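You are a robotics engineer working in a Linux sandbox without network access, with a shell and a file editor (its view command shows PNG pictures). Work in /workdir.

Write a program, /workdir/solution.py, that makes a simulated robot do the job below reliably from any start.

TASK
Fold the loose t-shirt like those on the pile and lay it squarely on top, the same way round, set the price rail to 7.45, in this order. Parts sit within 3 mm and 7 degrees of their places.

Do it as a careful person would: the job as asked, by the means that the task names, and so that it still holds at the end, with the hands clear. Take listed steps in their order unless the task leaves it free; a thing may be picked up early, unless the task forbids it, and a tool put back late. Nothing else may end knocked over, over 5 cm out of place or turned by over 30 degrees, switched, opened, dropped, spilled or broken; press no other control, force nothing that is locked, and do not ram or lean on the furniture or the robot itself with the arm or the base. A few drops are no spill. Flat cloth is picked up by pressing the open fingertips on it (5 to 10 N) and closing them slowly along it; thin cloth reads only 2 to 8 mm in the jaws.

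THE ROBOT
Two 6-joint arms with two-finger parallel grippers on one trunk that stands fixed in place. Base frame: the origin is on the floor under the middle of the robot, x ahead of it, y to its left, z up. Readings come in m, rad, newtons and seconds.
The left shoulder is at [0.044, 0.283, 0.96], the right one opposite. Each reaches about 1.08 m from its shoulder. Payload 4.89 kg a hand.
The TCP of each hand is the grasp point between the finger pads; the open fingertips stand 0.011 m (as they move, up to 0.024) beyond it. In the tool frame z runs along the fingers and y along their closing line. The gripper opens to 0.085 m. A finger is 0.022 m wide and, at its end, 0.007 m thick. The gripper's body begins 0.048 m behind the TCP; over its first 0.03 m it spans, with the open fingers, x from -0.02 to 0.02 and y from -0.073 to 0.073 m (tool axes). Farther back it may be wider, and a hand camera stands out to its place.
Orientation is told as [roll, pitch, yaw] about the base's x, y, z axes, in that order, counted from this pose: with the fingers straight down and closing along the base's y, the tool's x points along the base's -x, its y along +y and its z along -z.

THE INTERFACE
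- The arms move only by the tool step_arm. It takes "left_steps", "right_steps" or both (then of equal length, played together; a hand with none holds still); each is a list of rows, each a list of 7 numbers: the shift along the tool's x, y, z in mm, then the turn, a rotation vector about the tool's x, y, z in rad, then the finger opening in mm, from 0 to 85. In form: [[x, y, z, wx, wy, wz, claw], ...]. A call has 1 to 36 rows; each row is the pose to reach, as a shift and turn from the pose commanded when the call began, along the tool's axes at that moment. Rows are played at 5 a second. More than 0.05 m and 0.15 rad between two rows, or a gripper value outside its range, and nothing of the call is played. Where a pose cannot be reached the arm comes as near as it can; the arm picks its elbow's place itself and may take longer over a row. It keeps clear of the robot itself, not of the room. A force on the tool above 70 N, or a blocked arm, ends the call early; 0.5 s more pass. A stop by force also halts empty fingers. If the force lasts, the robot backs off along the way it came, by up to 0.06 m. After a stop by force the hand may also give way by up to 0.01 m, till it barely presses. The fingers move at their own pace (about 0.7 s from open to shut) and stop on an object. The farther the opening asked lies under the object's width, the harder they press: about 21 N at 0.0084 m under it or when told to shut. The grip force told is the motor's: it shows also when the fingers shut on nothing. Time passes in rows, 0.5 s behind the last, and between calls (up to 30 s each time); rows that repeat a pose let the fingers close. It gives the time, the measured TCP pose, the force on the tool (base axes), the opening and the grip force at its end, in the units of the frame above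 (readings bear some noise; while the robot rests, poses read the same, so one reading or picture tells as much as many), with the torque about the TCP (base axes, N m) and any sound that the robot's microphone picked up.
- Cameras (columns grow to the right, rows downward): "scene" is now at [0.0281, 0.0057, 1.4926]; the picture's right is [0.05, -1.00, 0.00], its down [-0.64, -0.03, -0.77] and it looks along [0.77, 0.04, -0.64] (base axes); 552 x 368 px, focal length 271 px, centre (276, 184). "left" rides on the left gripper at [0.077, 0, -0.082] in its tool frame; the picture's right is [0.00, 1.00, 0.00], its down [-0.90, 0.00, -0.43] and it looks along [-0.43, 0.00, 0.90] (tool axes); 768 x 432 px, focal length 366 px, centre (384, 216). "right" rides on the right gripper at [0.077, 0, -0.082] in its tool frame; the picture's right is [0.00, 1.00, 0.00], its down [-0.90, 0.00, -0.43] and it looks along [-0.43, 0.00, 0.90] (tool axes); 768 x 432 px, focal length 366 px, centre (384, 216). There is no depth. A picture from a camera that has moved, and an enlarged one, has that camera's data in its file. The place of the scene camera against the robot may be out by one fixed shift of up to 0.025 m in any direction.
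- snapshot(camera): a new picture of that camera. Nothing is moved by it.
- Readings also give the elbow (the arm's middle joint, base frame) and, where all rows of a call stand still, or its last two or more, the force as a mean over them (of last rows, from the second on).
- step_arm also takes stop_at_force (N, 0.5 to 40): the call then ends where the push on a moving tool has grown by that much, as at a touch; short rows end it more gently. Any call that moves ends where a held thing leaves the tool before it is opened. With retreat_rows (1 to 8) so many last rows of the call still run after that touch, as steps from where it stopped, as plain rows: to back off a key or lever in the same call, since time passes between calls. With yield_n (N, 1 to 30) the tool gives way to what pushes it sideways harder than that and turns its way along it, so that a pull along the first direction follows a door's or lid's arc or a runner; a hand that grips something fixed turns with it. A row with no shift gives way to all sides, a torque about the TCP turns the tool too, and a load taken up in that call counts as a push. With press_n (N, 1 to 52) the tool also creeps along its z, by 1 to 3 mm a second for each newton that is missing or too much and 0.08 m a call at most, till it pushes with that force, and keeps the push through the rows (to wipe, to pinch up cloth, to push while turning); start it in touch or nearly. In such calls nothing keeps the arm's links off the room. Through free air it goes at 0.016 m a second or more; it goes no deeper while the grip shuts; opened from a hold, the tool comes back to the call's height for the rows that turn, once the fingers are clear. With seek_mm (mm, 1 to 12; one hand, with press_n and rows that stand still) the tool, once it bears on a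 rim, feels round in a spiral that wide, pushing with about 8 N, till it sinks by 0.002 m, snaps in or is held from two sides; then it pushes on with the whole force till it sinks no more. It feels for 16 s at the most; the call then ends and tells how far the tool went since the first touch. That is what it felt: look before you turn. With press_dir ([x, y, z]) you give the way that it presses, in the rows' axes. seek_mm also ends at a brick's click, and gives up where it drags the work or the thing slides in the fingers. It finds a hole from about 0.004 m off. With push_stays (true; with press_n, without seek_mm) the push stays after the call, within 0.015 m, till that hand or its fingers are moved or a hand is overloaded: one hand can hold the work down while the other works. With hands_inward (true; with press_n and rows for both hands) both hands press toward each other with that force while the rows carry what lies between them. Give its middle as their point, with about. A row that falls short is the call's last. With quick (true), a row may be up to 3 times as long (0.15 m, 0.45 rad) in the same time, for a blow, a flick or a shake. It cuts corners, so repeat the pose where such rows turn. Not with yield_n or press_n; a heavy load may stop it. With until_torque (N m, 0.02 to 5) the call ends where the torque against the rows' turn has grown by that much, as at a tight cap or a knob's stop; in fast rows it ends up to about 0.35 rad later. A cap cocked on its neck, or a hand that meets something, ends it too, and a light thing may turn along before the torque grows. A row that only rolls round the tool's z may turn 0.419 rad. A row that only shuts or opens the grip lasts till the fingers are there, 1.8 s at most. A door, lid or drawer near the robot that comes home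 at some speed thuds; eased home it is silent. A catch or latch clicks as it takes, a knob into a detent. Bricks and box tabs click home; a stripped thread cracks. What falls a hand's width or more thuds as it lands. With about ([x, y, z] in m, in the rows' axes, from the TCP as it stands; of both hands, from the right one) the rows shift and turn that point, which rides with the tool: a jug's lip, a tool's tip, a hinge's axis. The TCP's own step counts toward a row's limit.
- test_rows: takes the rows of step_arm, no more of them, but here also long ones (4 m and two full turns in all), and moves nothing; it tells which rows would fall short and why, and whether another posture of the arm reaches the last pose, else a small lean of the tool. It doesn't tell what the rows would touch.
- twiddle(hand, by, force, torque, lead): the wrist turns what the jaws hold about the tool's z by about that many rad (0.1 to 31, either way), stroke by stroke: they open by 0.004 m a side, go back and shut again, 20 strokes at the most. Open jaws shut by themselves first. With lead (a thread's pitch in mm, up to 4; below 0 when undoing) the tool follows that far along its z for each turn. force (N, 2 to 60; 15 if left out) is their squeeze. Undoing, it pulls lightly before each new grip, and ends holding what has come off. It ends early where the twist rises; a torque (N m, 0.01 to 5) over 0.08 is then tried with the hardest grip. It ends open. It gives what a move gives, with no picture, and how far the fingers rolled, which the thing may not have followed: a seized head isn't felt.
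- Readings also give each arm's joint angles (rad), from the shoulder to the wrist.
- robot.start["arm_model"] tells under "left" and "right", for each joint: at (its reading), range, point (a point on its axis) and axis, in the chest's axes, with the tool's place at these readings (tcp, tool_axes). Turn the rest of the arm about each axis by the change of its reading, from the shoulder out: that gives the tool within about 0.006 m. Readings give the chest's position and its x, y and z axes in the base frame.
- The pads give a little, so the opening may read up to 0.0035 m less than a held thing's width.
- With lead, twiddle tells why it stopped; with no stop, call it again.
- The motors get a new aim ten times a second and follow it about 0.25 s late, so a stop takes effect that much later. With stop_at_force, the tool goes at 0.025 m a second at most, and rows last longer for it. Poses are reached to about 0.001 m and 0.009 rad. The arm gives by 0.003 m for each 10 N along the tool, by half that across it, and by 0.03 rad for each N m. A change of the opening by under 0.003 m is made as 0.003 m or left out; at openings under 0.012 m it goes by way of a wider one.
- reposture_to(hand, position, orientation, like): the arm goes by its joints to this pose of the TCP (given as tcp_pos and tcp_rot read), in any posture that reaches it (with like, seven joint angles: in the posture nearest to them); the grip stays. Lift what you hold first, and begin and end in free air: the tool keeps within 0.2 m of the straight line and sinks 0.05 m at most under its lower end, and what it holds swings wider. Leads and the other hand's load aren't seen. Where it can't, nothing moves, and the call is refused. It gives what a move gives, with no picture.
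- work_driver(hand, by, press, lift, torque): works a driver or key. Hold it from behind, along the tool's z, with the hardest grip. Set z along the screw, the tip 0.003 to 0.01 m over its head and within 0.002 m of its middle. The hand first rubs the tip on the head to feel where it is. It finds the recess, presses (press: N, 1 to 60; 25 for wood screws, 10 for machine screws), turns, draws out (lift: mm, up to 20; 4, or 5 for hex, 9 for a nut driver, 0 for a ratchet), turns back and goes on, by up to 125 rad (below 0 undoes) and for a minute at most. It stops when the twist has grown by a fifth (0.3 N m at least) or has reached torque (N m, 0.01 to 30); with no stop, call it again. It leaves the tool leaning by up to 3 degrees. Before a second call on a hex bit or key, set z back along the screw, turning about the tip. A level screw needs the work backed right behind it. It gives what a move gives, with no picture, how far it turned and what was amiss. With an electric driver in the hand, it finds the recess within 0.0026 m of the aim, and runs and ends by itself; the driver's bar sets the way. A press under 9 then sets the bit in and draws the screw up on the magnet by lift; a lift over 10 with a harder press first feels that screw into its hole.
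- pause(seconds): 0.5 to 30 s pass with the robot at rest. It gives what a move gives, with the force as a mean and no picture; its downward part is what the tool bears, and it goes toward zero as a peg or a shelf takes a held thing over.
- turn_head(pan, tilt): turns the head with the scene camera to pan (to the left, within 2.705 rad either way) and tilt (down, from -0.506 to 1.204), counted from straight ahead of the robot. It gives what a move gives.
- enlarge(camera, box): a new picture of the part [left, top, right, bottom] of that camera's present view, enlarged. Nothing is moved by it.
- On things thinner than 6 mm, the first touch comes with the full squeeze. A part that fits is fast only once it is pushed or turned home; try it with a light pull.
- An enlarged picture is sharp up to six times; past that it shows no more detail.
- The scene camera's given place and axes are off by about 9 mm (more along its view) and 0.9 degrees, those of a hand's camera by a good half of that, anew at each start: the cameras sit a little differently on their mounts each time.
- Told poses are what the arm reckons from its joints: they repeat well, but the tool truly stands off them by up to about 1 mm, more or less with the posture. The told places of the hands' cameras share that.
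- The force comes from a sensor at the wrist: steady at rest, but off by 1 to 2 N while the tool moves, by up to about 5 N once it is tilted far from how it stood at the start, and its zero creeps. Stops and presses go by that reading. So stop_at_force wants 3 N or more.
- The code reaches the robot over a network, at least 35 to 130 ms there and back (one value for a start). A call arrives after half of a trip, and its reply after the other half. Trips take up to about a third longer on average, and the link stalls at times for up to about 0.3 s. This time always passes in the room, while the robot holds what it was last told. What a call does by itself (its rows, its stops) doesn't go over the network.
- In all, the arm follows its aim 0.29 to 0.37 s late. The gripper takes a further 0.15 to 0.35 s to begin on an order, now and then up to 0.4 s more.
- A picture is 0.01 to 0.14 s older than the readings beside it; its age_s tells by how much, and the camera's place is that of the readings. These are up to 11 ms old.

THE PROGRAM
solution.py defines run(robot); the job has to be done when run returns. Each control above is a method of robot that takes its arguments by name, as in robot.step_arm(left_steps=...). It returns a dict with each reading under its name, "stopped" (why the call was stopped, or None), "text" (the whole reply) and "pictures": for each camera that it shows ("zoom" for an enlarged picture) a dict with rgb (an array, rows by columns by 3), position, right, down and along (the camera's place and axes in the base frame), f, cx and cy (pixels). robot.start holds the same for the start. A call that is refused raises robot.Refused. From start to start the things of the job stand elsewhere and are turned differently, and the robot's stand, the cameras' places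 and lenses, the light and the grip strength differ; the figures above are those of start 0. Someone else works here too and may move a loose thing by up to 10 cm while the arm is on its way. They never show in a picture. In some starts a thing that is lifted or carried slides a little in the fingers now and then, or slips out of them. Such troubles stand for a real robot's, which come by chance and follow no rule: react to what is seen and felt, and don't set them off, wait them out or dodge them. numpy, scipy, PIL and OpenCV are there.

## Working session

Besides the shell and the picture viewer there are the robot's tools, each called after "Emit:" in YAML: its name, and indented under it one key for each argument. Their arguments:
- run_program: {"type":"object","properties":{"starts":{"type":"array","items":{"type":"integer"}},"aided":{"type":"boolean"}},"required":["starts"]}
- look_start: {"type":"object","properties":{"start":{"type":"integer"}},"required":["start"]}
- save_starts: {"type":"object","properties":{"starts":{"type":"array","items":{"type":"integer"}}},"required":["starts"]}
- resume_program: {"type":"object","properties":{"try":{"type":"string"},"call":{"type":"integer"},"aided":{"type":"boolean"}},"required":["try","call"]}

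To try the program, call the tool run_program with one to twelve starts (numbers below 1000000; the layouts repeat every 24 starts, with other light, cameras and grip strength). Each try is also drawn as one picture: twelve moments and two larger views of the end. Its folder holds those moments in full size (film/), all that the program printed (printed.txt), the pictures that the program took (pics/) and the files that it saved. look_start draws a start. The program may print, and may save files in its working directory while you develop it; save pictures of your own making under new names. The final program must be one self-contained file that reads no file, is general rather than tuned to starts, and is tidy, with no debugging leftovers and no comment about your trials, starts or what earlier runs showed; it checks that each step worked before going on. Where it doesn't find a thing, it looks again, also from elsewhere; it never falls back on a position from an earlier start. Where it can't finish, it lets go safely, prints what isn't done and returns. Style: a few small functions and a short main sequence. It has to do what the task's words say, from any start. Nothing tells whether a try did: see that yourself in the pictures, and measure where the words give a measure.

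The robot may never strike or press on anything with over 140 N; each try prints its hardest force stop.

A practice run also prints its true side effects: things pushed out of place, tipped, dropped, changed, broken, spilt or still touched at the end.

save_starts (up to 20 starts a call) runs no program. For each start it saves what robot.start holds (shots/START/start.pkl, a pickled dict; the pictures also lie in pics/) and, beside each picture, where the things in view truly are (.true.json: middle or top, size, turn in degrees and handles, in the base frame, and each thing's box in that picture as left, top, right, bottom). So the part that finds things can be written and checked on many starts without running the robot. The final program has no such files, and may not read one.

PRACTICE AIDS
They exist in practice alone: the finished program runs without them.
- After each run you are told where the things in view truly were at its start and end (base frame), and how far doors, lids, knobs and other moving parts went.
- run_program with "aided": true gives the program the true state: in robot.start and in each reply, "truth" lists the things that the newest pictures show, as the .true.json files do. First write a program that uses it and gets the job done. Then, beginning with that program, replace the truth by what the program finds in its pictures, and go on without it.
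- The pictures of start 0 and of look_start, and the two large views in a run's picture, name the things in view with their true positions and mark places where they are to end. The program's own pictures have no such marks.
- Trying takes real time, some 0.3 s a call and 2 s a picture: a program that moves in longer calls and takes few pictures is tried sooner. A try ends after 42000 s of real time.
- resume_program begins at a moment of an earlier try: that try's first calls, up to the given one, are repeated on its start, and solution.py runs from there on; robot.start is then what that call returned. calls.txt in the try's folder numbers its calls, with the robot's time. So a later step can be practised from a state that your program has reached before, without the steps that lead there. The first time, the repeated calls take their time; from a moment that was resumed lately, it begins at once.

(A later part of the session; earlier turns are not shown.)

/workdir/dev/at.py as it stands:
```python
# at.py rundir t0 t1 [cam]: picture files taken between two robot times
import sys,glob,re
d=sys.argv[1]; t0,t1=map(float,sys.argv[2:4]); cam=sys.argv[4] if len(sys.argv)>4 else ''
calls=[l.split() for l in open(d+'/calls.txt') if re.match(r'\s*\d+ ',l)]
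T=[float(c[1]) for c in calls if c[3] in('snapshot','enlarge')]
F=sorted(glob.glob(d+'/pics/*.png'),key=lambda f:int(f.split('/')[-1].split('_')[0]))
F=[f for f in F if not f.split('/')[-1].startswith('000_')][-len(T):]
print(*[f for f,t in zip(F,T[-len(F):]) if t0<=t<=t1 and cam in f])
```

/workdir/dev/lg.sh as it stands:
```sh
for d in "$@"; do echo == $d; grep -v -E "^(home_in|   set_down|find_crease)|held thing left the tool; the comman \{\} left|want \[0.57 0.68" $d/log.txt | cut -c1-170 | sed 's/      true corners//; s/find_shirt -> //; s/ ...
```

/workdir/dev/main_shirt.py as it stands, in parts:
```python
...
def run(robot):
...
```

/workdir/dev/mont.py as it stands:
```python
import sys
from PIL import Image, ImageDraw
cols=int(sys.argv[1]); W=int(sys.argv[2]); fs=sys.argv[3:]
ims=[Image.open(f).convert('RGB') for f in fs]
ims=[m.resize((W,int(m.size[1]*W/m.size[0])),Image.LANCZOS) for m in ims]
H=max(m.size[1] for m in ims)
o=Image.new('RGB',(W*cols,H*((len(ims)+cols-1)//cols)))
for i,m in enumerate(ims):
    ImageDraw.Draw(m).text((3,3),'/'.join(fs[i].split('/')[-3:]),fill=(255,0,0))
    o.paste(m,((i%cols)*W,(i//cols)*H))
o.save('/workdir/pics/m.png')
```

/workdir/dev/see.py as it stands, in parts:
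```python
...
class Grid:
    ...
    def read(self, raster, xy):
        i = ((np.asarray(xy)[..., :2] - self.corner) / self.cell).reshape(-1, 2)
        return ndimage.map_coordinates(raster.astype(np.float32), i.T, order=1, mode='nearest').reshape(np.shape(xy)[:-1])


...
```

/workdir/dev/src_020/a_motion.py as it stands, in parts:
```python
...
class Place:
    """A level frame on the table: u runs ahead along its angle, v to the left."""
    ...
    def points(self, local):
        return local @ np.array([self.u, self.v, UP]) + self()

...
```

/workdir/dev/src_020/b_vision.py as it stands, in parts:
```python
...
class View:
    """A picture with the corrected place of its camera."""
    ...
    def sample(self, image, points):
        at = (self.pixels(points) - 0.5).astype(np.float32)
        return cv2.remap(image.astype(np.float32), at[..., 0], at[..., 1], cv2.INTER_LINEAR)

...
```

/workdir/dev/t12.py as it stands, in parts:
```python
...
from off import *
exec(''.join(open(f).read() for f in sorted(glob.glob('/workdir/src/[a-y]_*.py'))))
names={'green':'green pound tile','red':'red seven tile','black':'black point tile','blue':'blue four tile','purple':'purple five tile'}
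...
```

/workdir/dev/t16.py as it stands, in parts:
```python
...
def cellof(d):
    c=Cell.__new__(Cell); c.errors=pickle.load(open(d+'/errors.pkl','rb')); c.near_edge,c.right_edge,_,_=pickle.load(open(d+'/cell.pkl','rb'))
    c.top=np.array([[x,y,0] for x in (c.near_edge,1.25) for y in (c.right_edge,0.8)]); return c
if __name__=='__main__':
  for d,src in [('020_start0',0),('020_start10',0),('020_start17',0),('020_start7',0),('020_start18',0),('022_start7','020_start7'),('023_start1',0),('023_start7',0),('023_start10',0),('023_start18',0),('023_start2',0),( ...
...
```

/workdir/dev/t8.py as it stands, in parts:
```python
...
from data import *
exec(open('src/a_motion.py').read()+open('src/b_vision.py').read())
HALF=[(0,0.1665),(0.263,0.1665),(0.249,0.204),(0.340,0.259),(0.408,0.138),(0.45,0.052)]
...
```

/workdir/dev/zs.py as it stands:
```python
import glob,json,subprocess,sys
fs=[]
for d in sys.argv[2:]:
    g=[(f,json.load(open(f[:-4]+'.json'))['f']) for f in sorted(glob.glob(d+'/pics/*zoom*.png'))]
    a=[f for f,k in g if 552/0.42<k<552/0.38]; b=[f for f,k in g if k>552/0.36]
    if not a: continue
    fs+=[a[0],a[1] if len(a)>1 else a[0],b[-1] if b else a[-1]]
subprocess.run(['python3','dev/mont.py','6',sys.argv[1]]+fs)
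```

Emit:
run_program:
  starts: [1009,1010,1011,1016,1017,1018,1019,1020,1023,1024,1025,1026]

```text
start 1009: the program ran to its end; ended at 667 s after 325 calls; force stops 0; side effects: none; picture: runs/036_start1009/film.png
truly, at the start (base frame, m): yellow t-shirt middle [0.928, 0.319, 0.742], its own corners (two of the hem, then the upper outer ends) [[0.674, 0.19, 0.742], [0.725, 0.519, 0.742], [1.08, 0.55, 0.743], [1.003, 0.052, 0.743]], the middle of its top edge [1.129, 0.288, 0.742], 100% lying open; price rail middle [0.69, -0.257, 0.753], turned 82.0 degrees; green pound tile middle [0.7, 0.069, 0.766], turned 41.0 degrees; red seven tile middle [0.726, 0.003, 0.766], turned 164.0 degrees; black point tile middle [0.778, -0.089, 0.766], turned 19.0 degrees; blue four tile middle [0.706, -0.083, 0.766], turned -57.0 degrees; purple five tile middle [0.635, -0.063, 0.766], turned 136.0 degrees
truly, at the end (base frame, m): yellow t-shirt middle [0.942, -0.064, 0.796], its own corners (two of the hem, then the upper outer ends) [[1.015, 0.007, 0.786], [1.021, -0.093, 0.789], [1.001, -0.071, 0.791], [0.999, -0.064, 0.802]], the middle of its top edge [1.06, -0.058, 0.783], 29% lying open; price rail middle [0.687, -0.253, 0.753], turned 83.0 degrees; green pound tile middle [0.677, -0.329, 0.779], turned 82.0 degrees; red seven tile middle [0.682, -0.291, 0.779], turned -98.0 degrees; black point tile middle [0.686, -0.253, 0.779], turned 82.0 degrees; blue four tile middle [0.691, -0.215, 0.779], turned 82.0 degrees; purple five tile middle [0.696, -0.178, 0.779], turned -98.0 degrees; blue seed tube middle [0.736, -0.75, 0.769], turned -90.0 degrees; dust blower middle [0.736, -0.816, 0.782], turned -90.0 degrees; soil tamper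 middle [0.803, -0.75, 0.775], turned -90.0 degrees; purple seed tube middle [0.669, -0.882, 0.769], turned -90.0 degrees; yellow seed tube middle [0.803, -0.816, 0.769], turned -90.0 degrees; red seed tube middle [0.736, -0.882, 0.769], turned -90.0 degrees

start 1010: the program ran to its end; ended at 572 s after 275 calls; force stops 0; side effects: none; picture: runs/036_start1010/film.png
truly, at the start (base frame, m): yellow t-shirt middle [0.891, 0.198, 0.742], its own corners (two of the hem, then the upper outer ends) [[0.657, 0.035, 0.742], [0.662, 0.368, 0.742], [1.01, 0.448, 0.743], [1.002, -0.056, 0.743]], the middle of its top edge [1.094, 0.195, 0.742], 100% lying open; price rail middle [0.715, -0.324, 0.753], turned -97.0 degrees; green pound tile middle [0.675, -0.054, 0.766], turned -147.0 degrees; red seven tile middle [0.695, -0.151, 0.766], turned 82.0 degrees; black point tile middle [0.653, -0.463, 0.766], turned 44.0 degrees; blue four tile middle [0.631, -0.044, 0.766], turned 72.0 degrees; purple five tile middle [0.649, -0.337, 0.766], turned -95.0 degrees
truly, at the end (base frame, m): yellow t-shirt middle [1.007, -0.215, 0.797], its own corners (two of the hem, then the upper outer ends) [[1.075, -0.135, 0.795], [1.034, -0.282, 0.783], [1.092, -0.242, 0.783], [1.059, -0.219, 0.792]], the middle of its top edge [1.118, -0.209, 0.782], 31% lying open; price rail middle [0.713, -0.324, 0.753], turned -96.0 degrees; green pound tile middle [0.721, -0.248, 0.779], turned -96.0 degrees; red seven tile middle [0.717, -0.286, 0.779], turned 84.0 degrees; black point tile middle [0.713, -0.324, 0.779], turned 84.0 degrees; blue four tile middle [0.709, -0.362, 0.779], turned 84.0 degrees; purple five tile middle [0.705, -0.399, 0.779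], turned -96.0 degrees; blue seed tube middle [0.736, -0.9, 0.769], turned -90.0 degrees
Not done: folding the shirt onto the pile (the shirt does not lie squarely on the pile).

start 1011: the program ran to its end; ended at 1122 s after 519 calls; force stops 0; side effects: shop pile was pushed out of place; picture: runs/036_start1011/film.png
truly, at the start (base frame, m): yellow t-shirt middle [0.959, 0.345, 0.742], its own corners (two of the hem, then the upper outer ends) [[0.709, 0.207, 0.742], [0.749, 0.538, 0.742], [1.104, 0.582, 0.743], [1.043, 0.081, 0.743]], the middle of its top edge [1.161, 0.32, 0.742], 100% lying open; price rail middle [0.77, -0.16, 0.753], turned -90.0 degrees; green pound tile middle [0.691, -0.195, 0.766], turned 0.0 degrees; red seven tile middle [0.714, -0.028, 0.766], turned -56.0 degrees; black point tile middle [0.698, -0.274, 0.766], turned -115.0 degrees; blue four tile middle [0.707, -0.133, 0.766], turned -127.0 degrees; purple five tile middle [0.811, 0.099, 0.766], turned -137.0 degrees; folded yellow t-shirt middle [0.98, -0.108, 0.771], turned -108.0 degrees; folded yellow t-shirt middle [0.978, -0.103, 0.75], turned -111.0 degrees
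truly, at the end (base frame, m): yellow t-shirt middle [0.802, 0.137, 0.752], its own corners (two of the hem, then the upper outer ends) [[0.722, 0.172, 0.744], [0.712, 0.137, 0.746], [0.759, 0.164, 0.759], [0.756, 0.138, 0.749]], the middle of its top edge [0.694, 0.176, 0.742], 28% lying open; price rail middle [0.774, -0.143, 0.753], turned -85.0 degrees; green pound tile middle [0.768, -0.067, 0.779], turned 95.0 degrees; red seven tile middle [0.77, -0.105, 0.779], turned -85.0 degrees; black point tile middle [0.774, -0.143, 0.779], turned 95.0 degrees; blue four tile middle [0.777, -0.18, 0.779], turned -85.0 degrees; purple five tile middle [0.78, -0.219, 0.779], turned -85.0 degrees; blue seed tube middle [0.786, -0.75, 0.769], turned -90.0 degrees; dust blower middle [0.786, -0.816, 0.782], turned -90.0 degrees; soil tamper middle [0.853, -0.75, 0.775], turned -90.0 degrees; purple seed tube middle [0.719, -0.882, 0.769], turned -90.0 degrees; yellow seed tube middle [0.853, -0.816, 0.769], turned -90.0 degrees; red seed tube middle [0.786, -0.882, 0.769], turned -90.0 degrees
Not done: folding the shirt onto the pile (the pile is not back in its place).

start 1016: the program ran to its end; ended at 674 s after 314 calls; force stops 0; side effects: none; picture: runs/036_start1016/film.png
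truly, at the start (base frame, m): yellow t-shirt middle [0.87, 0.253, 0.742], its own corners (two of the hem, then the upper outer ends) [[0.645, 0.078, 0.742], [0.632, 0.41, 0.742], [0.975, 0.51, 0.743], [0.995, 0.006, 0.743]], the middle of its top edge [1.073, 0.261, 0.742], 100% lying open; price rail middle [0.704, -0.263, 0.753], turned -90.0 degrees; green pound tile middle [0.645, -0.245, 0.766], turned -99.0 degrees; red seven tile middle [0.788, -0.01, 0.766], turned -168.0 degrees; black point tile middle [0.816, -0.097, 0.766], turned 73.0 degrees; blue four tile middle [0.653, -0.083, 0.766], turned 175.0 degrees; purple five tile middle [0.747, -0.12, 0.766], turned 167.0 degrees; folded yellow t-shirt middle [0.915, -0.29, 0.771], turned -75.0 degrees; folded yellow t-shirt middle [0.914, -0.281, 0.75], turned -78.0 degrees
truly, at the end (base frame, m): yellow t-shirt middle [0.921, -0.3, 0.796], its own corners (two of the hem, then the upper outer ends) [[0.98, -0.21, 0.796], [0.958, -0.327, 0.79], [1.001, -0.338, 0.782], [0.986, -0.294, 0.793]], the middle of its top edge [1.031, -0.291, 0.779], 31% lying open; price rail middle [0.705, -0.263, 0.753], turned -90.0 degrees; green pound tile middle [0.705, -0.187, 0.779], turned -91.0 degrees; red seven tile middle [0.706, -0.225, 0.779], turned -90.0 degrees; black point tile middle [0.705, -0.263, 0.779], turned 89.0 degrees; blue four tile middle [0.705, -0.301, 0.779], turned -90.0 degrees; purple five tile middle [0.705, -0.339, 0.779], turned -90.0 degrees; blue seed tube middle [0.736, -0.85, 0.769], turned -90.0 degrees; soil tamper middle [0.803, -0.85, 0.775], turned -90.0 degrees
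Not done: folding the shirt onto the pile (the shirt does not lie squarely on the pile).

start 1017: the program ran to its end; ended at 567 s after 287 calls; force stops 0; side effects: none; picture: runs/036_start1017/film.png
truly, at the start (base frame, m): yellow t-shirt middle [0.861, 0.34, 0.742], its own corners (two of the hem, then the upper outer ends) [[0.622, 0.185, 0.742], [0.638, 0.518, 0.742], [0.988, 0.587, 0.743], [0.964, 0.083, 0.743]], the middle of its top edge [1.064, 0.331, 0.742], 100% lying open; price rail middle [0.709, -0.293, 0.753], turned -87.0 degrees; green pound tile middle [0.621, -0.218, 0.766], turned -2.0 degrees; red seven tile middle [0.724, -0.06, 0.766], turned -131.0 degrees; black point tile middle [0.775, -0.014, 0.766], turned 119.0 degrees; blue four tile middle [0.682, -0.004, 0.766], turned -85.0 degrees; purple five tile middle [0.645, -0.313, 0.766], turned 48.0 degrees
truly, at the end (base frame, m): yellow t-shirt middle [0.944, -0.134, 0.796], its own corners (two of the hem, then the upper outer ends) [[1.01, -0.078, 0.786], [1.026, -0.153, 0.793], [0.997, -0.133, 0.79], [0.992, -0.118, 0.8]], the middle of its top edge [1.057, -0.127, 0.783], 28% lying open; price rail middle [0.708, -0.296, 0.753], turned -87.0 degrees; green pound tile middle [0.703, -0.22, 0.779], turned 92.0 degrees; red seven tile middle [0.706, -0.258, 0.779], turned -87.0 degrees; black point tile middle [0.708, -0.296, 0.779], turned 93.0 degrees; blue four tile middle [0.71, -0.334, 0.779], turned -87.0 degrees; purple five tile middle [0.713, -0.372, 0.779], turned 93.0 degrees; blue seed tube middle [0.736, -0.75, 0.769], turned -90.0 degrees; soil tamper middle [0.803, -0.75, 0.775], turned -90.0 degrees; dust blower middle [0.736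, -0.816, 0.782], turned -90.0 degrees; purple seed tube middle [0.669, -0.882, 0.769], turned -90.0 degrees; yellow seed tube middle [0.803, -0.816, 0.769], turned -90.0 degrees; red seed tube middle [0.736, -0.882, 0.769], turned -90.0 degrees

start 1018: the program ran to its end; ended at 748 s after 352 calls; force stops 0; side effects: none; picture: runs/036_start1018/film.png
truly, at the start (base frame, m): yellow t-shirt middle [0.923, 0.347, 0.742], its own corners (two of the hem, then the upper outer ends) [[0.668, 0.218, 0.742], [0.721, 0.547, 0.742], [1.076, 0.578, 0.743], [0.996, 0.08, 0.742]], the middle of its top edge [1.123, 0.315, 0.742], 100% lying open; price rail middle [0.763, -0.166, 0.753], turned -90.0 degrees; green pound tile middle [0.702, -0.129, 0.766], turned 102.0 degrees; red seven tile middle [0.713, 0.069, 0.766], turned 101.0 degrees; black point tile middle [0.792, 0.025, 0.766], turned -130.0 degrees; blue four tile middle [0.853, 0.121, 0.766], turned 116.0 degrees; purple five tile middle [0.745, -0.013, 0.766], turned -91.0 degrees; folded yellow t-shirt middle [0.955, -0.144, 0.771], turned -66.0 degrees; folded yellow t-shirt middle [0.952, -0.143, 0.75], turned -69.0 degrees
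truly, at the end (base frame, m): yellow t-shirt middle [0.952, -0.154, 0.794], its own corners (two of the hem, then the upper outer ends) [[1.014, -0.073, 0.788], [1.033, -0.173, 0.791], [1.011, -0.152, 0.791], [1.005, -0.166, 0.802]], the middle of its top edge [1.07, -0.114, 0.783], 30% lying open; price rail middle [0.763, -0.164, 0.753], turned -90.0 degrees; green pound tile middle [0.762, -0.089, 0.779], turned 90.0 degrees; red seven tile middle [0.762, -0.126, 0.779], turned -90.0 degrees; black point tile middle [0.763, -0.164, 0.779], turned -89.0 degrees; blue four tile middle [0.764, -0.202, 0.779], turned 90.0 degrees; purple five tile middle [0.764, -0.24, 0.779], turned -90.0 degrees; blue seed tube middle [0.786, -0.75, 0.769], turned -90.0 degrees; dust blower middle [0.786, -0.816, 0.782], turned -90.0 degrees; soil tamper middle [0.853, -0.75, 0.775], turned -90.0 degrees; purple seed tube middle [0.719, -0.882, 0.769], turned -90.0 degrees; yellow seed tube middle [0.853, -0.816, 0.769], turned -90.0 degrees; red seed tube middle [0.786, -0.882, 0.769], turned -90.0 degrees

start 1019: the program ran to its end; ended at 541 s after 255 calls; force stops 0; side effects: none; picture: runs/036_start1019/film.png
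truly, at the start (base frame, m): yellow t-shirt middle [0.862, 0.259, 0.742], its own corners (two of the hem, then the upper outer ends) [[0.63, 0.093, 0.742], [0.631, 0.426, 0.742], [0.978, 0.511, 0.743], [0.977, 0.006, 0.743]], the middle of its top edge [1.065, 0.258, 0.742], 100% lying open; price rail middle [0.705, -0.217, 0.753], turned -92.0 degrees; green pound tile middle [0.641, -0.248, 0.766], turned -2.0 degrees; red seven tile middle [0.77, 0.017, 0.766], turned -133.0 degrees; black point tile middle [0.682, -0.407, 0.766], turned 63.0 degrees; blue four tile middle [0.748, -0.369, 0.766], turned -148.0 degrees; purple five tile middle [0.646, -0.188, 0.766], turned -62.0 degrees; folded yellow t-shirt middle [0.92, -0.183, 0.771], turned -67.0 degrees; folded yellow t-shirt middle [0.918, -0.181, 0.75], turned -70.0 degrees
truly, at the end (base frame, m): yellow t-shirt middle [0.911, -0.166, 0.797], its own corners (two of the hem, then the upper outer ends) [[0.968, -0.08, 0.788], [0.987, -0.161, 0.797], [0.964, -0.16, 0.796], [0.971, -0.152, 0.798]], the middle of its top edge [1.015, -0.131, 0.783], 30% lying open; price rail middle [0.704, -0.211, 0.753], turned -92.0 degrees; green pound tile middle [0.706, -0.135, 0.779], turned 88.0 degrees; red seven tile middle [0.705, -0.173, 0.779], turned -92.0 degrees; black point tile middle [0.704, -0.212, 0.779], turned 88.0 degrees; blue four tile middle [0.702, -0.249, 0.779], turned -92.0 degrees; purple five tile middle [0.702, -0.287, 0.779], turned 88.0 degrees; blue seed tube middle [0.736, -0.85, 0.769], turned -90.0 degrees; soil tamper middle [0.803, -0.85, 0.775], turned -90.0 degrees

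start 1020: the program ran to its end; ended at 571 s after 276 calls; force stops 0; side effects: none; picture: runs/036_start1020/film.png
truly, at the start (base frame, m): yellow t-shirt middle [0.843, 0.176, 0.742], its own corners (two of the hem, then the upper outer ends) [[0.618, 0.002, 0.742], [0.606, 0.334, 0.742], [0.949, 0.432, 0.743], [0.967, -0.072, 0.743]], the middle of its top edge [1.046, 0.183, 0.742], 100% lying open; price rail middle [0.72, -0.26, 0.753], turned -90.0 degrees; green pound tile middle [0.633, -0.181, 0.766], turned 94.0 degrees; red seven tile middle [0.772, -0.465, 0.766], turned 119.0 degrees; black point tile middle [0.817, -0.024, 0.766], turned 176.0 degrees; blue four tile middle [0.716, -0.391, 0.766], turned 142.0 degrees; purple five tile middle [0.779, -0.3, 0.766], turned -172.0 degrees
truly, at the end (base frame, m): yellow t-shirt middle [0.992, -0.254, 0.795], its own corners (two of the hem, then the upper outer ends) [[1.059, -0.171, 0.786], [1.076, -0.263, 0.799], [1.047, -0.258, 0.795], [1.029, -0.257, 0.797]], the middle of its top edge [1.105, -0.223, 0.783], 30% lying open; price rail middle [0.718, -0.257, 0.753], turned -90.0 degrees; green pound tile middle [0.717, -0.181, 0.779], turned 90.0 degrees; red seven tile middle [0.717, -0.219, 0.779], turned -90.0 degrees; black point tile middle [0.718, -0.257, 0.779], turned -90.0 degrees; blue four tile middle [0.717, -0.295, 0.779], turned -90.0 degrees; purple five tile middle [0.718, -0.333, 0.779], turned -89.0 degrees; blue seed tube middle [0.736, -0.85, 0.769], turned -90.0 degrees; soil tamper middle [0.803, -0.85, 0.775], turned -90.0 degrees

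start 1023: the program did not end by itself; ended at 79 s after 41 calls; force stops 0; side effects: none; picture: runs/036_start1023/film.png
truly, at the start (base frame, m): yellow t-shirt middle [0.874, 0.31, 0.742], its own corners (two of the hem, then the upper outer ends) [[0.643, 0.143, 0.742], [0.643, 0.476, 0.742], [0.989, 0.562, 0.743], [0.989, 0.057, 0.743]], the middle of its top edge [1.077, 0.31, 0.742], 100% lying open; price rail middle [0.719, -0.158, 0.753], turned -86.0 degrees; green pound tile middle [0.641, -0.233, 0.766], turned -137.0 degrees; red seven tile middle [0.731, 0.126, 0.766], turned 157.0 degrees; black point tile middle [0.698, -0.352, 0.766], turned -158.0 degrees; blue four tile middle [0.651, -0.133, 0.766], turned 21.0 degrees; purple five tile middle [0.78, 0.065, 0.766], turned -86.0 degrees
truly, at the end (base frame, m): yellow t-shirt middle [0.874, 0.31, 0.742], its own corners (two of the hem, then the upper outer ends) [[0.643, 0.143, 0.742], [0.643, 0.476, 0.742], [0.989, 0.562, 0.743], [0.989, 0.057, 0.743]], the middle of its top edge [1.077, 0.31, 0.742], 100% lying open; price rail middle [0.719, -0.158, 0.753], turned -86.0 degrees; green pound tile middle [0.641, -0.233, 0.766], turned -137.0 degrees; red seven tile middle [0.731, 0.126, 0.766], turned 157.0 degrees; black point tile middle [0.698, -0.352, 0.766], turned -158.0 degrees; blue four tile middle [0.651, -0.133, 0.766], turned 21.0 degrees; purple five tile middle [0.78, 0.065, 0.766], turned -86.0 degrees; folded yellow t-shirt middle [0.923, -0.108, 0.75], turned -89.0 degrees; folded yellow t-shirt middle [0.923, -0.113, 0.771], turned -87.0 degrees

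start 1024: the program ran to its end; ended at 817 s after 399 calls; force stops 0; side effects: none; picture: runs/036_start1024/film.png
truly, at the start (base frame, m): yellow t-shirt middle [0.874, 0.31, 0.742], its own corners (two of the hem, then the upper outer ends) [[0.643, 0.143, 0.742], [0.643, 0.476, 0.742], [0.989, 0.562, 0.743], [0.989, 0.057, 0.743]], the middle of its top edge [1.077, 0.31, 0.742], 100% lying open; price rail middle [0.719, -0.143, 0.753], turned -86.0 degrees; green pound tile middle [0.778, 0.112, 0.766], turned 104.0 degrees; red seven tile middle [0.627, 0.052, 0.766], turned 86.0 degrees; black point tile middle [0.723, -0.312, 0.766], turned 127.0 degrees; blue four tile middle [0.756, 0.031, 0.766], turned 62.0 degrees; purple five tile middle [0.737, -0.389, 0.766], turned -108.0 degrees
truly, at the end (base frame, m): yellow t-shirt middle [0.959, -0.118, 0.796], its own corners (two of the hem, then the upper outer ends) [[1.033, -0.05, 0.791], [1.034, -0.114, 0.791], [1.026, -0.127, 0.795], [1.014, -0.094, 0.796]], the middle of its top edge [1.074, -0.094, 0.783], 28% lying open; price rail middle [0.717, -0.143, 0.753], turned -87.0 degrees; green pound tile middle [0.713, -0.068, 0.779], turned 94.0 degrees; red seven tile middle [0.715, -0.106, 0.779], turned 94.0 degrees; black point tile middle [0.717, -0.143, 0.779], turned -87.0 degrees; blue four tile middle [0.72, -0.181, 0.779], turned 93.0 degrees; purple five tile middle [0.722, -0.219, 0.779], turned -86.0 degrees; blue seed tube middle [0.736, -0.75, 0.769], turned -90.0 degrees; soil tamper middle [0.803, -0.75, 0.775], turned -90.0 degrees; dust blower middle [0.736, -0.816, 0.782], turned -90.0 degrees; purple seed tube middle [0.669, -0.882, 0.769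], turned -90.0 degrees; yellow seed tube middle [0.803, -0.816, 0.769], turned -90.0 degrees; red seed tube middle [0.736, -0.882, 0.769], turned -90.0 degrees

start 1025: the program ran to its end; ended at 662 s after 313 calls; force stops 0; side effects: none; picture: runs/036_start1025/film.png
truly, at the start (base frame, m): yellow t-shirt middle [0.869, 0.252, 0.742], its own corners (two of the hem, then the upper outer ends) [[0.616, 0.121, 0.742], [0.664, 0.45, 0.742], [1.019, 0.485, 0.743], [0.946, -0.014, 0.743]], the middle of its top edge [1.07, 0.223, 0.742], 100% lying open; price rail middle [0.717, -0.225, 0.753], turned -93.0 degrees; green pound tile middle [0.708, -0.505, 0.766], turned 179.0 degrees; red seven tile middle [0.749, -0.053, 0.766], turned 44.0 degrees; black point tile middle [0.639, -0.332, 0.766], turned 4.0 degrees; blue four tile middle [0.806, -0.326, 0.766], turned -120.0 degrees; purple five tile middle [0.779, -0.257, 0.766], turned -75.0 degrees
truly, at the end (base frame, m): yellow t-shirt middle [1.014, -0.24, 0.796], its own corners (two of the hem, then the upper outer ends) [[1.104, -0.179, 0.784], [1.091, -0.249, 0.792], [1.074, -0.255, 0.8], [1.059, -0.232, 0.802]], the middle of its top edge [1.126, -0.232, 0.783], 29% lying open; price rail middle [0.714, -0.225, 0.753], turned -92.0 degrees; green pound tile middle [0.717, -0.15, 0.779], turned -94.0 degrees; red seven tile middle [0.715, -0.187, 0.779], turned 88.0 degrees; black point tile middle [0.714, -0.226, 0.779], turned 88.0 degrees; blue four tile middle [0.712, -0.264, 0.779], turned -91.0 degrees; purple five tile middle [0.711, -0.302, 0.779], turned 88.0 degrees; blue seed tube middle [0.736, -0.85, 0.769], turned -90.0 degrees; soil tamper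 middle [0.803, -0.85, 0.775], turned -90.0 degrees

start 1026: the program ran to its end; ended at 637 s after 305 calls; force stops 0; side effects: none; picture: runs/036_start1026/film.png
truly, at the start (base frame, m): yellow t-shirt middle [0.877, 0.276, 0.742], its own corners (two of the hem, then the upper outer ends) [[0.632, 0.13, 0.742], [0.661, 0.462, 0.742], [1.013, 0.518, 0.743], [0.97, 0.015, 0.743]], the middle of its top edge [1.079, 0.259, 0.742], 100% lying open; price rail middle [0.688, -0.239, 0.753], turned -82.0 degrees; green pound tile middle [0.615, -0.188, 0.766], turned 96.0 degrees; red seven tile middle [0.658, 0.014, 0.766], turned 24.0 degrees; black point tile middle [0.62, -0.302, 0.766], turned -112.0 degrees; blue four tile middle [0.731, -0.015, 0.766], turned -138.0 degrees; purple five tile middle [0.768, -0.471, 0.766], turned 59.0 degrees; folded yellow t-shirt middle [0.969, -0.275, 0.771], turned -121.0 degrees; folded yellow t-shirt middle [0.967, -0.267, 0.75], turned -124.0 degrees
truly, at the end (base frame, m): yellow t-shirt middle [0.954, -0.294, 0.795], its own corners (two of the hem, then the upper outer ends) [[1.068, -0.276, 0.789], [1.02, -0.348, 0.795], [1.006, -0.319, 0.789], [0.999, -0.313, 0.806]], the middle of its top edge [1.059, -0.335, 0.783], 29% lying open; price rail middle [0.685, -0.238, 0.753], turned -82.0 degrees; green pound tile middle [0.674, -0.163, 0.779], turned 97.0 degrees; red seven tile middle [0.68, -0.201, 0.779], turned 98.0 degrees; black point tile middle [0.685, -0.238, 0.779], turned -82.0 degrees; blue four tile middle [0.69, -0.276, 0.779], turned -82.0 degrees; purple five tile middle [0.695, -0.313, 0.779], turned 98.0 degrees; blue seed tube middle [0.736, -0.85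, 0.769], turned -90.0 degrees; soil tamper middle [0.803, -0.85, 0.775], turned -90.0 degrees
```

```bash
cd /workdir; cat runs/036_start1023/printed.txt | tail -5; tail -3 runs/036_start1023/calls.txt; tail -3 runs/036_start1023/log.txt; python3 dev/zs.py 280 runs/036_start10{09,10,11,16,17,18,19,20,24,25,26}; grep -H sticks_out runs/036*/log.txt | cut -c10-60
```

```text
39 74.6 s enlarge
40 79.0 s step_arm
41 79.0 s snapshot
find_pile -> (0.921 -0.111 1.6) t=37 
start1009/log.txt:sticks_out -> 0.00796152834282273
start1010/log.txt:sticks_out -> 0.02617195226883448
start1016/log.txt:sticks_out -> 0.02178269291979076
start1017/log.txt:sticks_out -> 0.01334614777234276
start1018/log.txt:sticks_out -> 0.01391641487609194
start1019/log.txt:sticks_out -> 0.01553152495829894
start1020/log.txt:sticks_out -> 0.00955530188179141
start1024/log.txt:sticks_out -> 0.00455096143449219
start1025/log.txt:sticks_out -> 0.01478968310911683
start1026/log.txt:sticks_out -> 0.00991248549407032
```

View /workdir/pics/m.png

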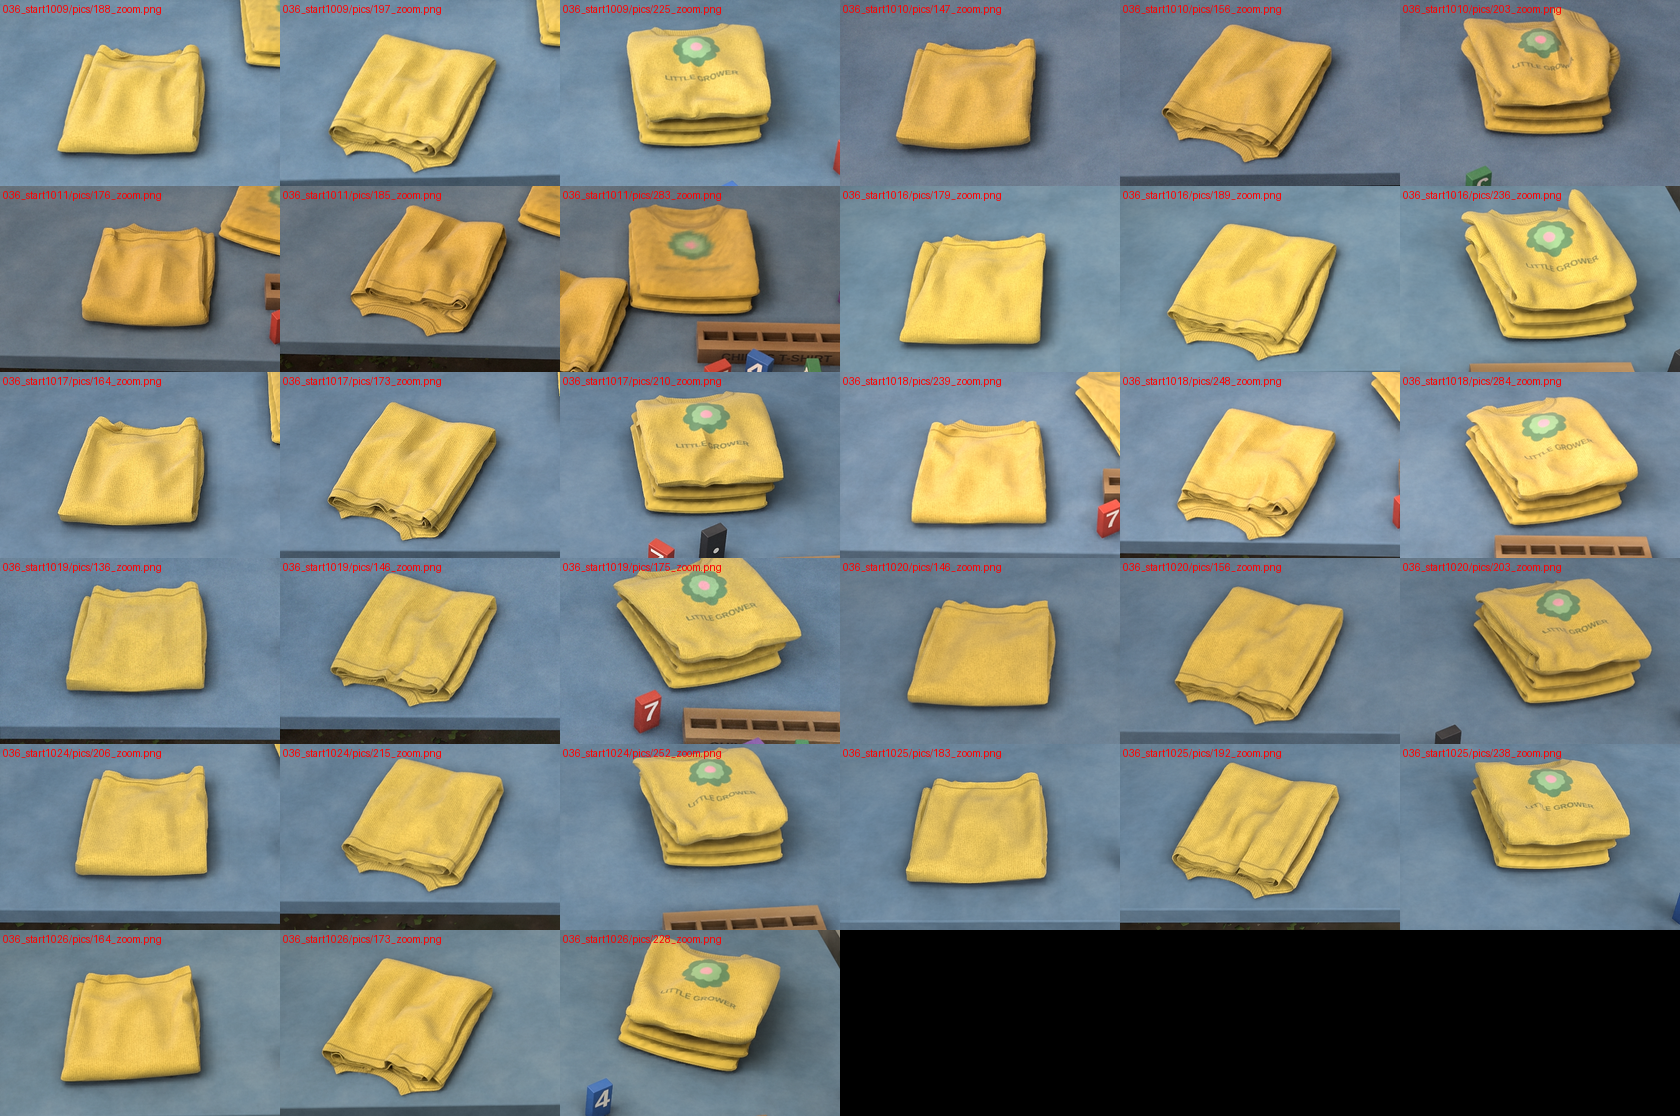

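```bash
cd /workdir; free -g | head -2; nproc; for s in 1010 1016; do bash dev/lg.sh runs/036_start$s | sed -n '/^packet/,/sticks_out/p'; done; bash dev/lg.sh runs/036_start1011 | sed -n '1,/Not done/p' | head -70
```

```text
               total        used        free      shared  buff/cache   available
Mem:               3           0           3           0           0           3
2
packet 7.0mm (0.795 0.160 0.8) t=267 
packet 7.8mm (0.760 0.187 164.1) t=286 
find_pile -> (1.010 -0.225 -3.6) t=286 
draw_pile -> True t=298 
packet 7.7mm (0.760 0.187 164.1) t=303 
find_pile -> (0.949 -0.053 3.4) t=303 
True t=314 3.5 2.9 apart 0.0322
True t=326 2.9 2.4 apart 0.0310
lay_on_pile -> True t=338 
find_pile -> (0.957 -0.047 8.5) t=342 
find_pile -> (0.961 -0.143 -9.3) t=359 
find_pile -> (1.010 -0.208 6.2) t=375 
find_pile -> (1.010 -0.208 6.5) t=375 
sticks_out -> 0.02617195226883448 t=375 
packet 5.7mm (0.774 0.162 0.1) t=331 
packet 7.6mm (0.754 0.187 168.6) t=352 
find_pile -> (0.914 -0.289 13.6) t=352 
  NOT ARRIVED t=365 stopped in row 3 (right hand): the held thing left the tool; the comma {} right want [ 0.907 -0.153  0.12 ] got [ 0.906 -0.152  0.099]
draw_pile -> True t=367 
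packet 7.6mm (0.754 0.187 168.6) t=371 
find_pile -> (0.916 -0.150 13.3) t=371 
True t=382 3.3 3.3 apart 0.0290
True t=395 3.3 2.6 apart 0.0310
lay_on_pile -> True t=406 
find_pile -> (0.921 -0.149 13.3) t=411 
find_pile -> (0.907 -0.240 4.8) t=428 
find_pile -> (0.919 -0.293 6.0) t=443 
find_pile -> (0.920 -0.293 6.3) t=443 
sticks_out -> 0.021782692919790764 t=443 
== runs/036_start1011
find_pile -> (0.981 -0.107 -20.1) t=36 
open 0.9mm (0.731 0.370 -6.6) t=202 
open 1.8mm (0.702 0.252 5.3) t=217 
True t=227 4.1 3.7 apart 0.1626
half 3.5mm (0.701 0.246 6.0) t=241 
half 3.4mm (0.729 0.131 17.9) t=256 
True t=268 4.4 3.7 apart 0.1599
strip 4.2mm (0.728 0.135 18.5) t=281 
strip 2.6mm (0.609 0.130 -1.0) t=296 
True t=312 4.1 5.6 apart 0.0310
packet 8.1mm (0.831 0.113 -1.1) t=329 
packet 6.5mm (0.804 0.139 168.1) t=348 
find_pile -> (0.981 -0.106 -20.0) t=348 
draw_pile -> True t=362 
find_pile -> (0.937 -0.096 -2.8) t=384 
  NOT ARRIVED t=389  {} left want [ 0.791 -0.022  0.012] got [0.718 0.16  0.156]
find_pile -> (0.938 -0.094 -2.6) t=410 
  NOT ARRIVED t=415  {} left want [ 0.793 -0.014  0.012] got [0.721 0.156 0.155]
find_pile -> (0.939 -0.094 -2.7) t=437 
  NOT ARRIVED t=442  {} left want [ 0.794 -0.013  0.012] got [0.723 0.154 0.153]
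find_pile -> (0.938 -0.096 -2.5) t=464 
  NOT ARRIVED t=468  {} left want [ 0.79  -0.024  0.012] got [0.717 0.163 0.157]
find_pile -> (0.938 -0.096 -2.7) t=491 
  NOT ARRIVED t=495  {} left want [ 0.791 -0.023  0.012] got [0.718 0.161 0.156]
find_pile -> (0.938 -0.095 -2.7) t=519 
  NOT ARRIVED t=524  {} left want [ 0.793 -0.019  0.012] got [0.72  0.158 0.155]
find_pile -> (0.938 -0.095 -2.6) t=546 
  NOT ARRIVED t=550  {} left want [ 0.792 -0.02   0.012] got [0.72  0.159 0.156]
Not done: folding the shirt onto the pile (the pile is not back in its place).
```

```bash
cd /workdir; z(){ python3 dev/at.py runs/036_start$1 $2 $3 zoom | awk -v k=${4:-1} '{print $k}'; }; python3 dev/mont.py 4 420 $(z 1010 325 327) $(z 1010 341 343 2) $(z 1010 358 360 2) $(z 1010 374 376 2) $(z 1016 394 396) $(z 1016 410 412 2) $(z 1016 427 429 2) $(z 1016 442 444 2) $(z 1011 347 349) $(z 1011 364 368) $(z 1011 382 386); grep -h -B1 "lay_on_pile" runs/036*/log.txt runs/027*/log.txt | grep holds | cut -c15-60 | tr '\n' ';'
```

```text
 True t=395 4.8 4.8 apart 0.0310; True t=326 2.9 2.4 apart 0.0310; True t=395 3.3 2.6 apart 0.0310; True t=344 4.8 4.8 apart 0.0310; True t=500 4.8 4.0 apart 0.0310; True t=302 4.3 5.0 apart 0.0310; True t=315 3.2 3.2 apart 0.0310; True t=425 4.8 3.9 apart 0.0310; True t=390 4.5 4.8 apart 0.0310; True t=350 4.9 5.3 apart 0.0310; True t=289 4.0 5.3 apart 0.0310; True t=342 6.1 4.1 apart 0.0310; True t=302 4.7 6.7 apart 0.0310; True t=245 5.2 3.5 apart 0.0310; True t=285 4.5 5.1 apart 0.0310; True t=346 4.3 4.1 apart 0.0310;
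```

View /workdir/pics/m.png

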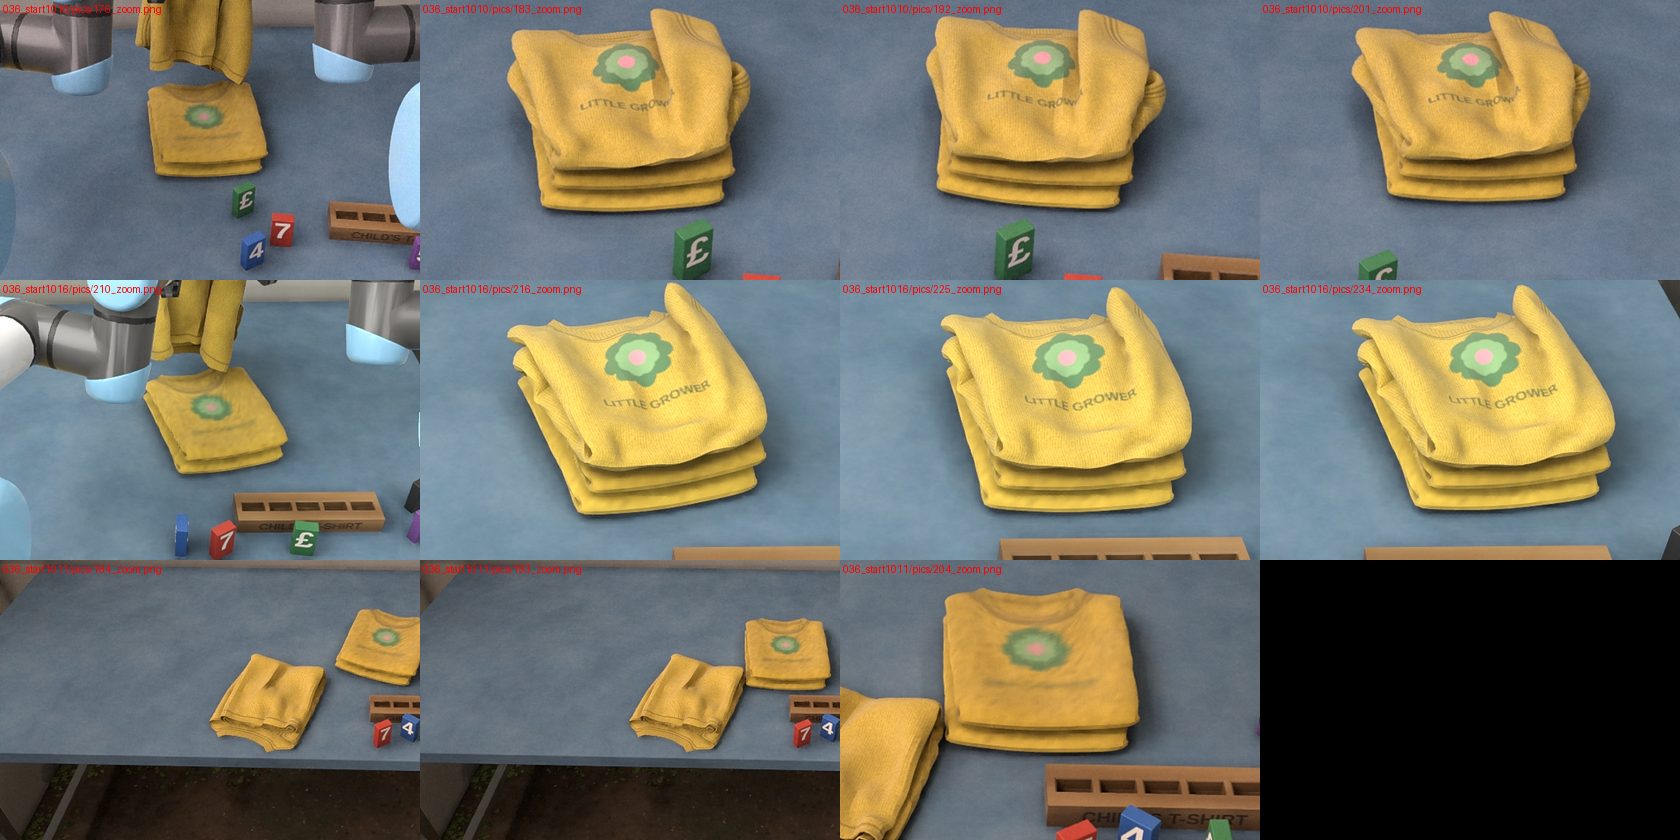

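```bash
cd /workdir; cat > dev/flaps.py <<'E'
# flaps.py dirs: the strip (last sighting) from above, with lines at v=+-0.022, +-0.044 near the crease
import sys,re,subprocess,json,pickle,numpy as np,cv2
from PIL import Image
src=''.join(open('/workdir/src/'+f).read() for f in('a_motion.py','b_vision.py')); exec(src)
def load(f,d):
    j=json.load(open(f[:-4]+'.json')); p={k:np.array(v) if isinstance(v,list) else v for k,v in j.items()}
    p['rgb']=np.array(Image.open(f).convert('RGB')); return View(p,'scene',pickle.load(open(d+'/errors.pkl','rb'))['scene'])
if __name__=='__main__':
  T=[]
  for d in sys.argv[1:]:
    log=open(d+'/log.txt').read()
    m=re.findall(r'find_shirt -> strip \S+ \((\S+) (\S+) (\S+)\) t=(\d+)',log)[-1]; x,y,a,t=map(float,m)
    f=subprocess.run(['python3','dev/at.py',d,str(t-1),str(t+1),'zoom'],capture_output=True,text=True).stdout.split()[0]
    v=load(f,d); P=Place((x,y),radians(a))
    U,V=np.meshgrid(np.arange(0.47,0.0,-0.001),np.arange(0.115,-0.115,-0.001),indexing='ij')
    im=v.sample(v.picture['rgb'],P.points(np.stack([U,V,0*U+0.008],-1))).astype(np.uint8).copy()
    for c in(-44,-22,22,44): cv2.line(im,(115+c,235),(115+c,255),(255,0,0),1)
    w=re.findall(r'holds_cloth -> True t=\d+ (\S+ \S+)',log)
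    cv2.putText(im,d[-4:]+' '+w[3] if len(w)>3 else d[-4:],(2,14),0,0.5,(255,255,255),1); T.append(im)
  n=7
  while len(T)%n: T.append(T[0]*0)
  Image.fromarray(np.vstack([np.hstack(T[i:i+n]) for i in range(0,len(T),n)])).save('pics/m.png')
E
python3 dev/flaps.py runs/036_start10{10,16,20,09,17,18,19,24,25,26} runs/027_start10{04,05,06,07}
```

```text
(no output)
```

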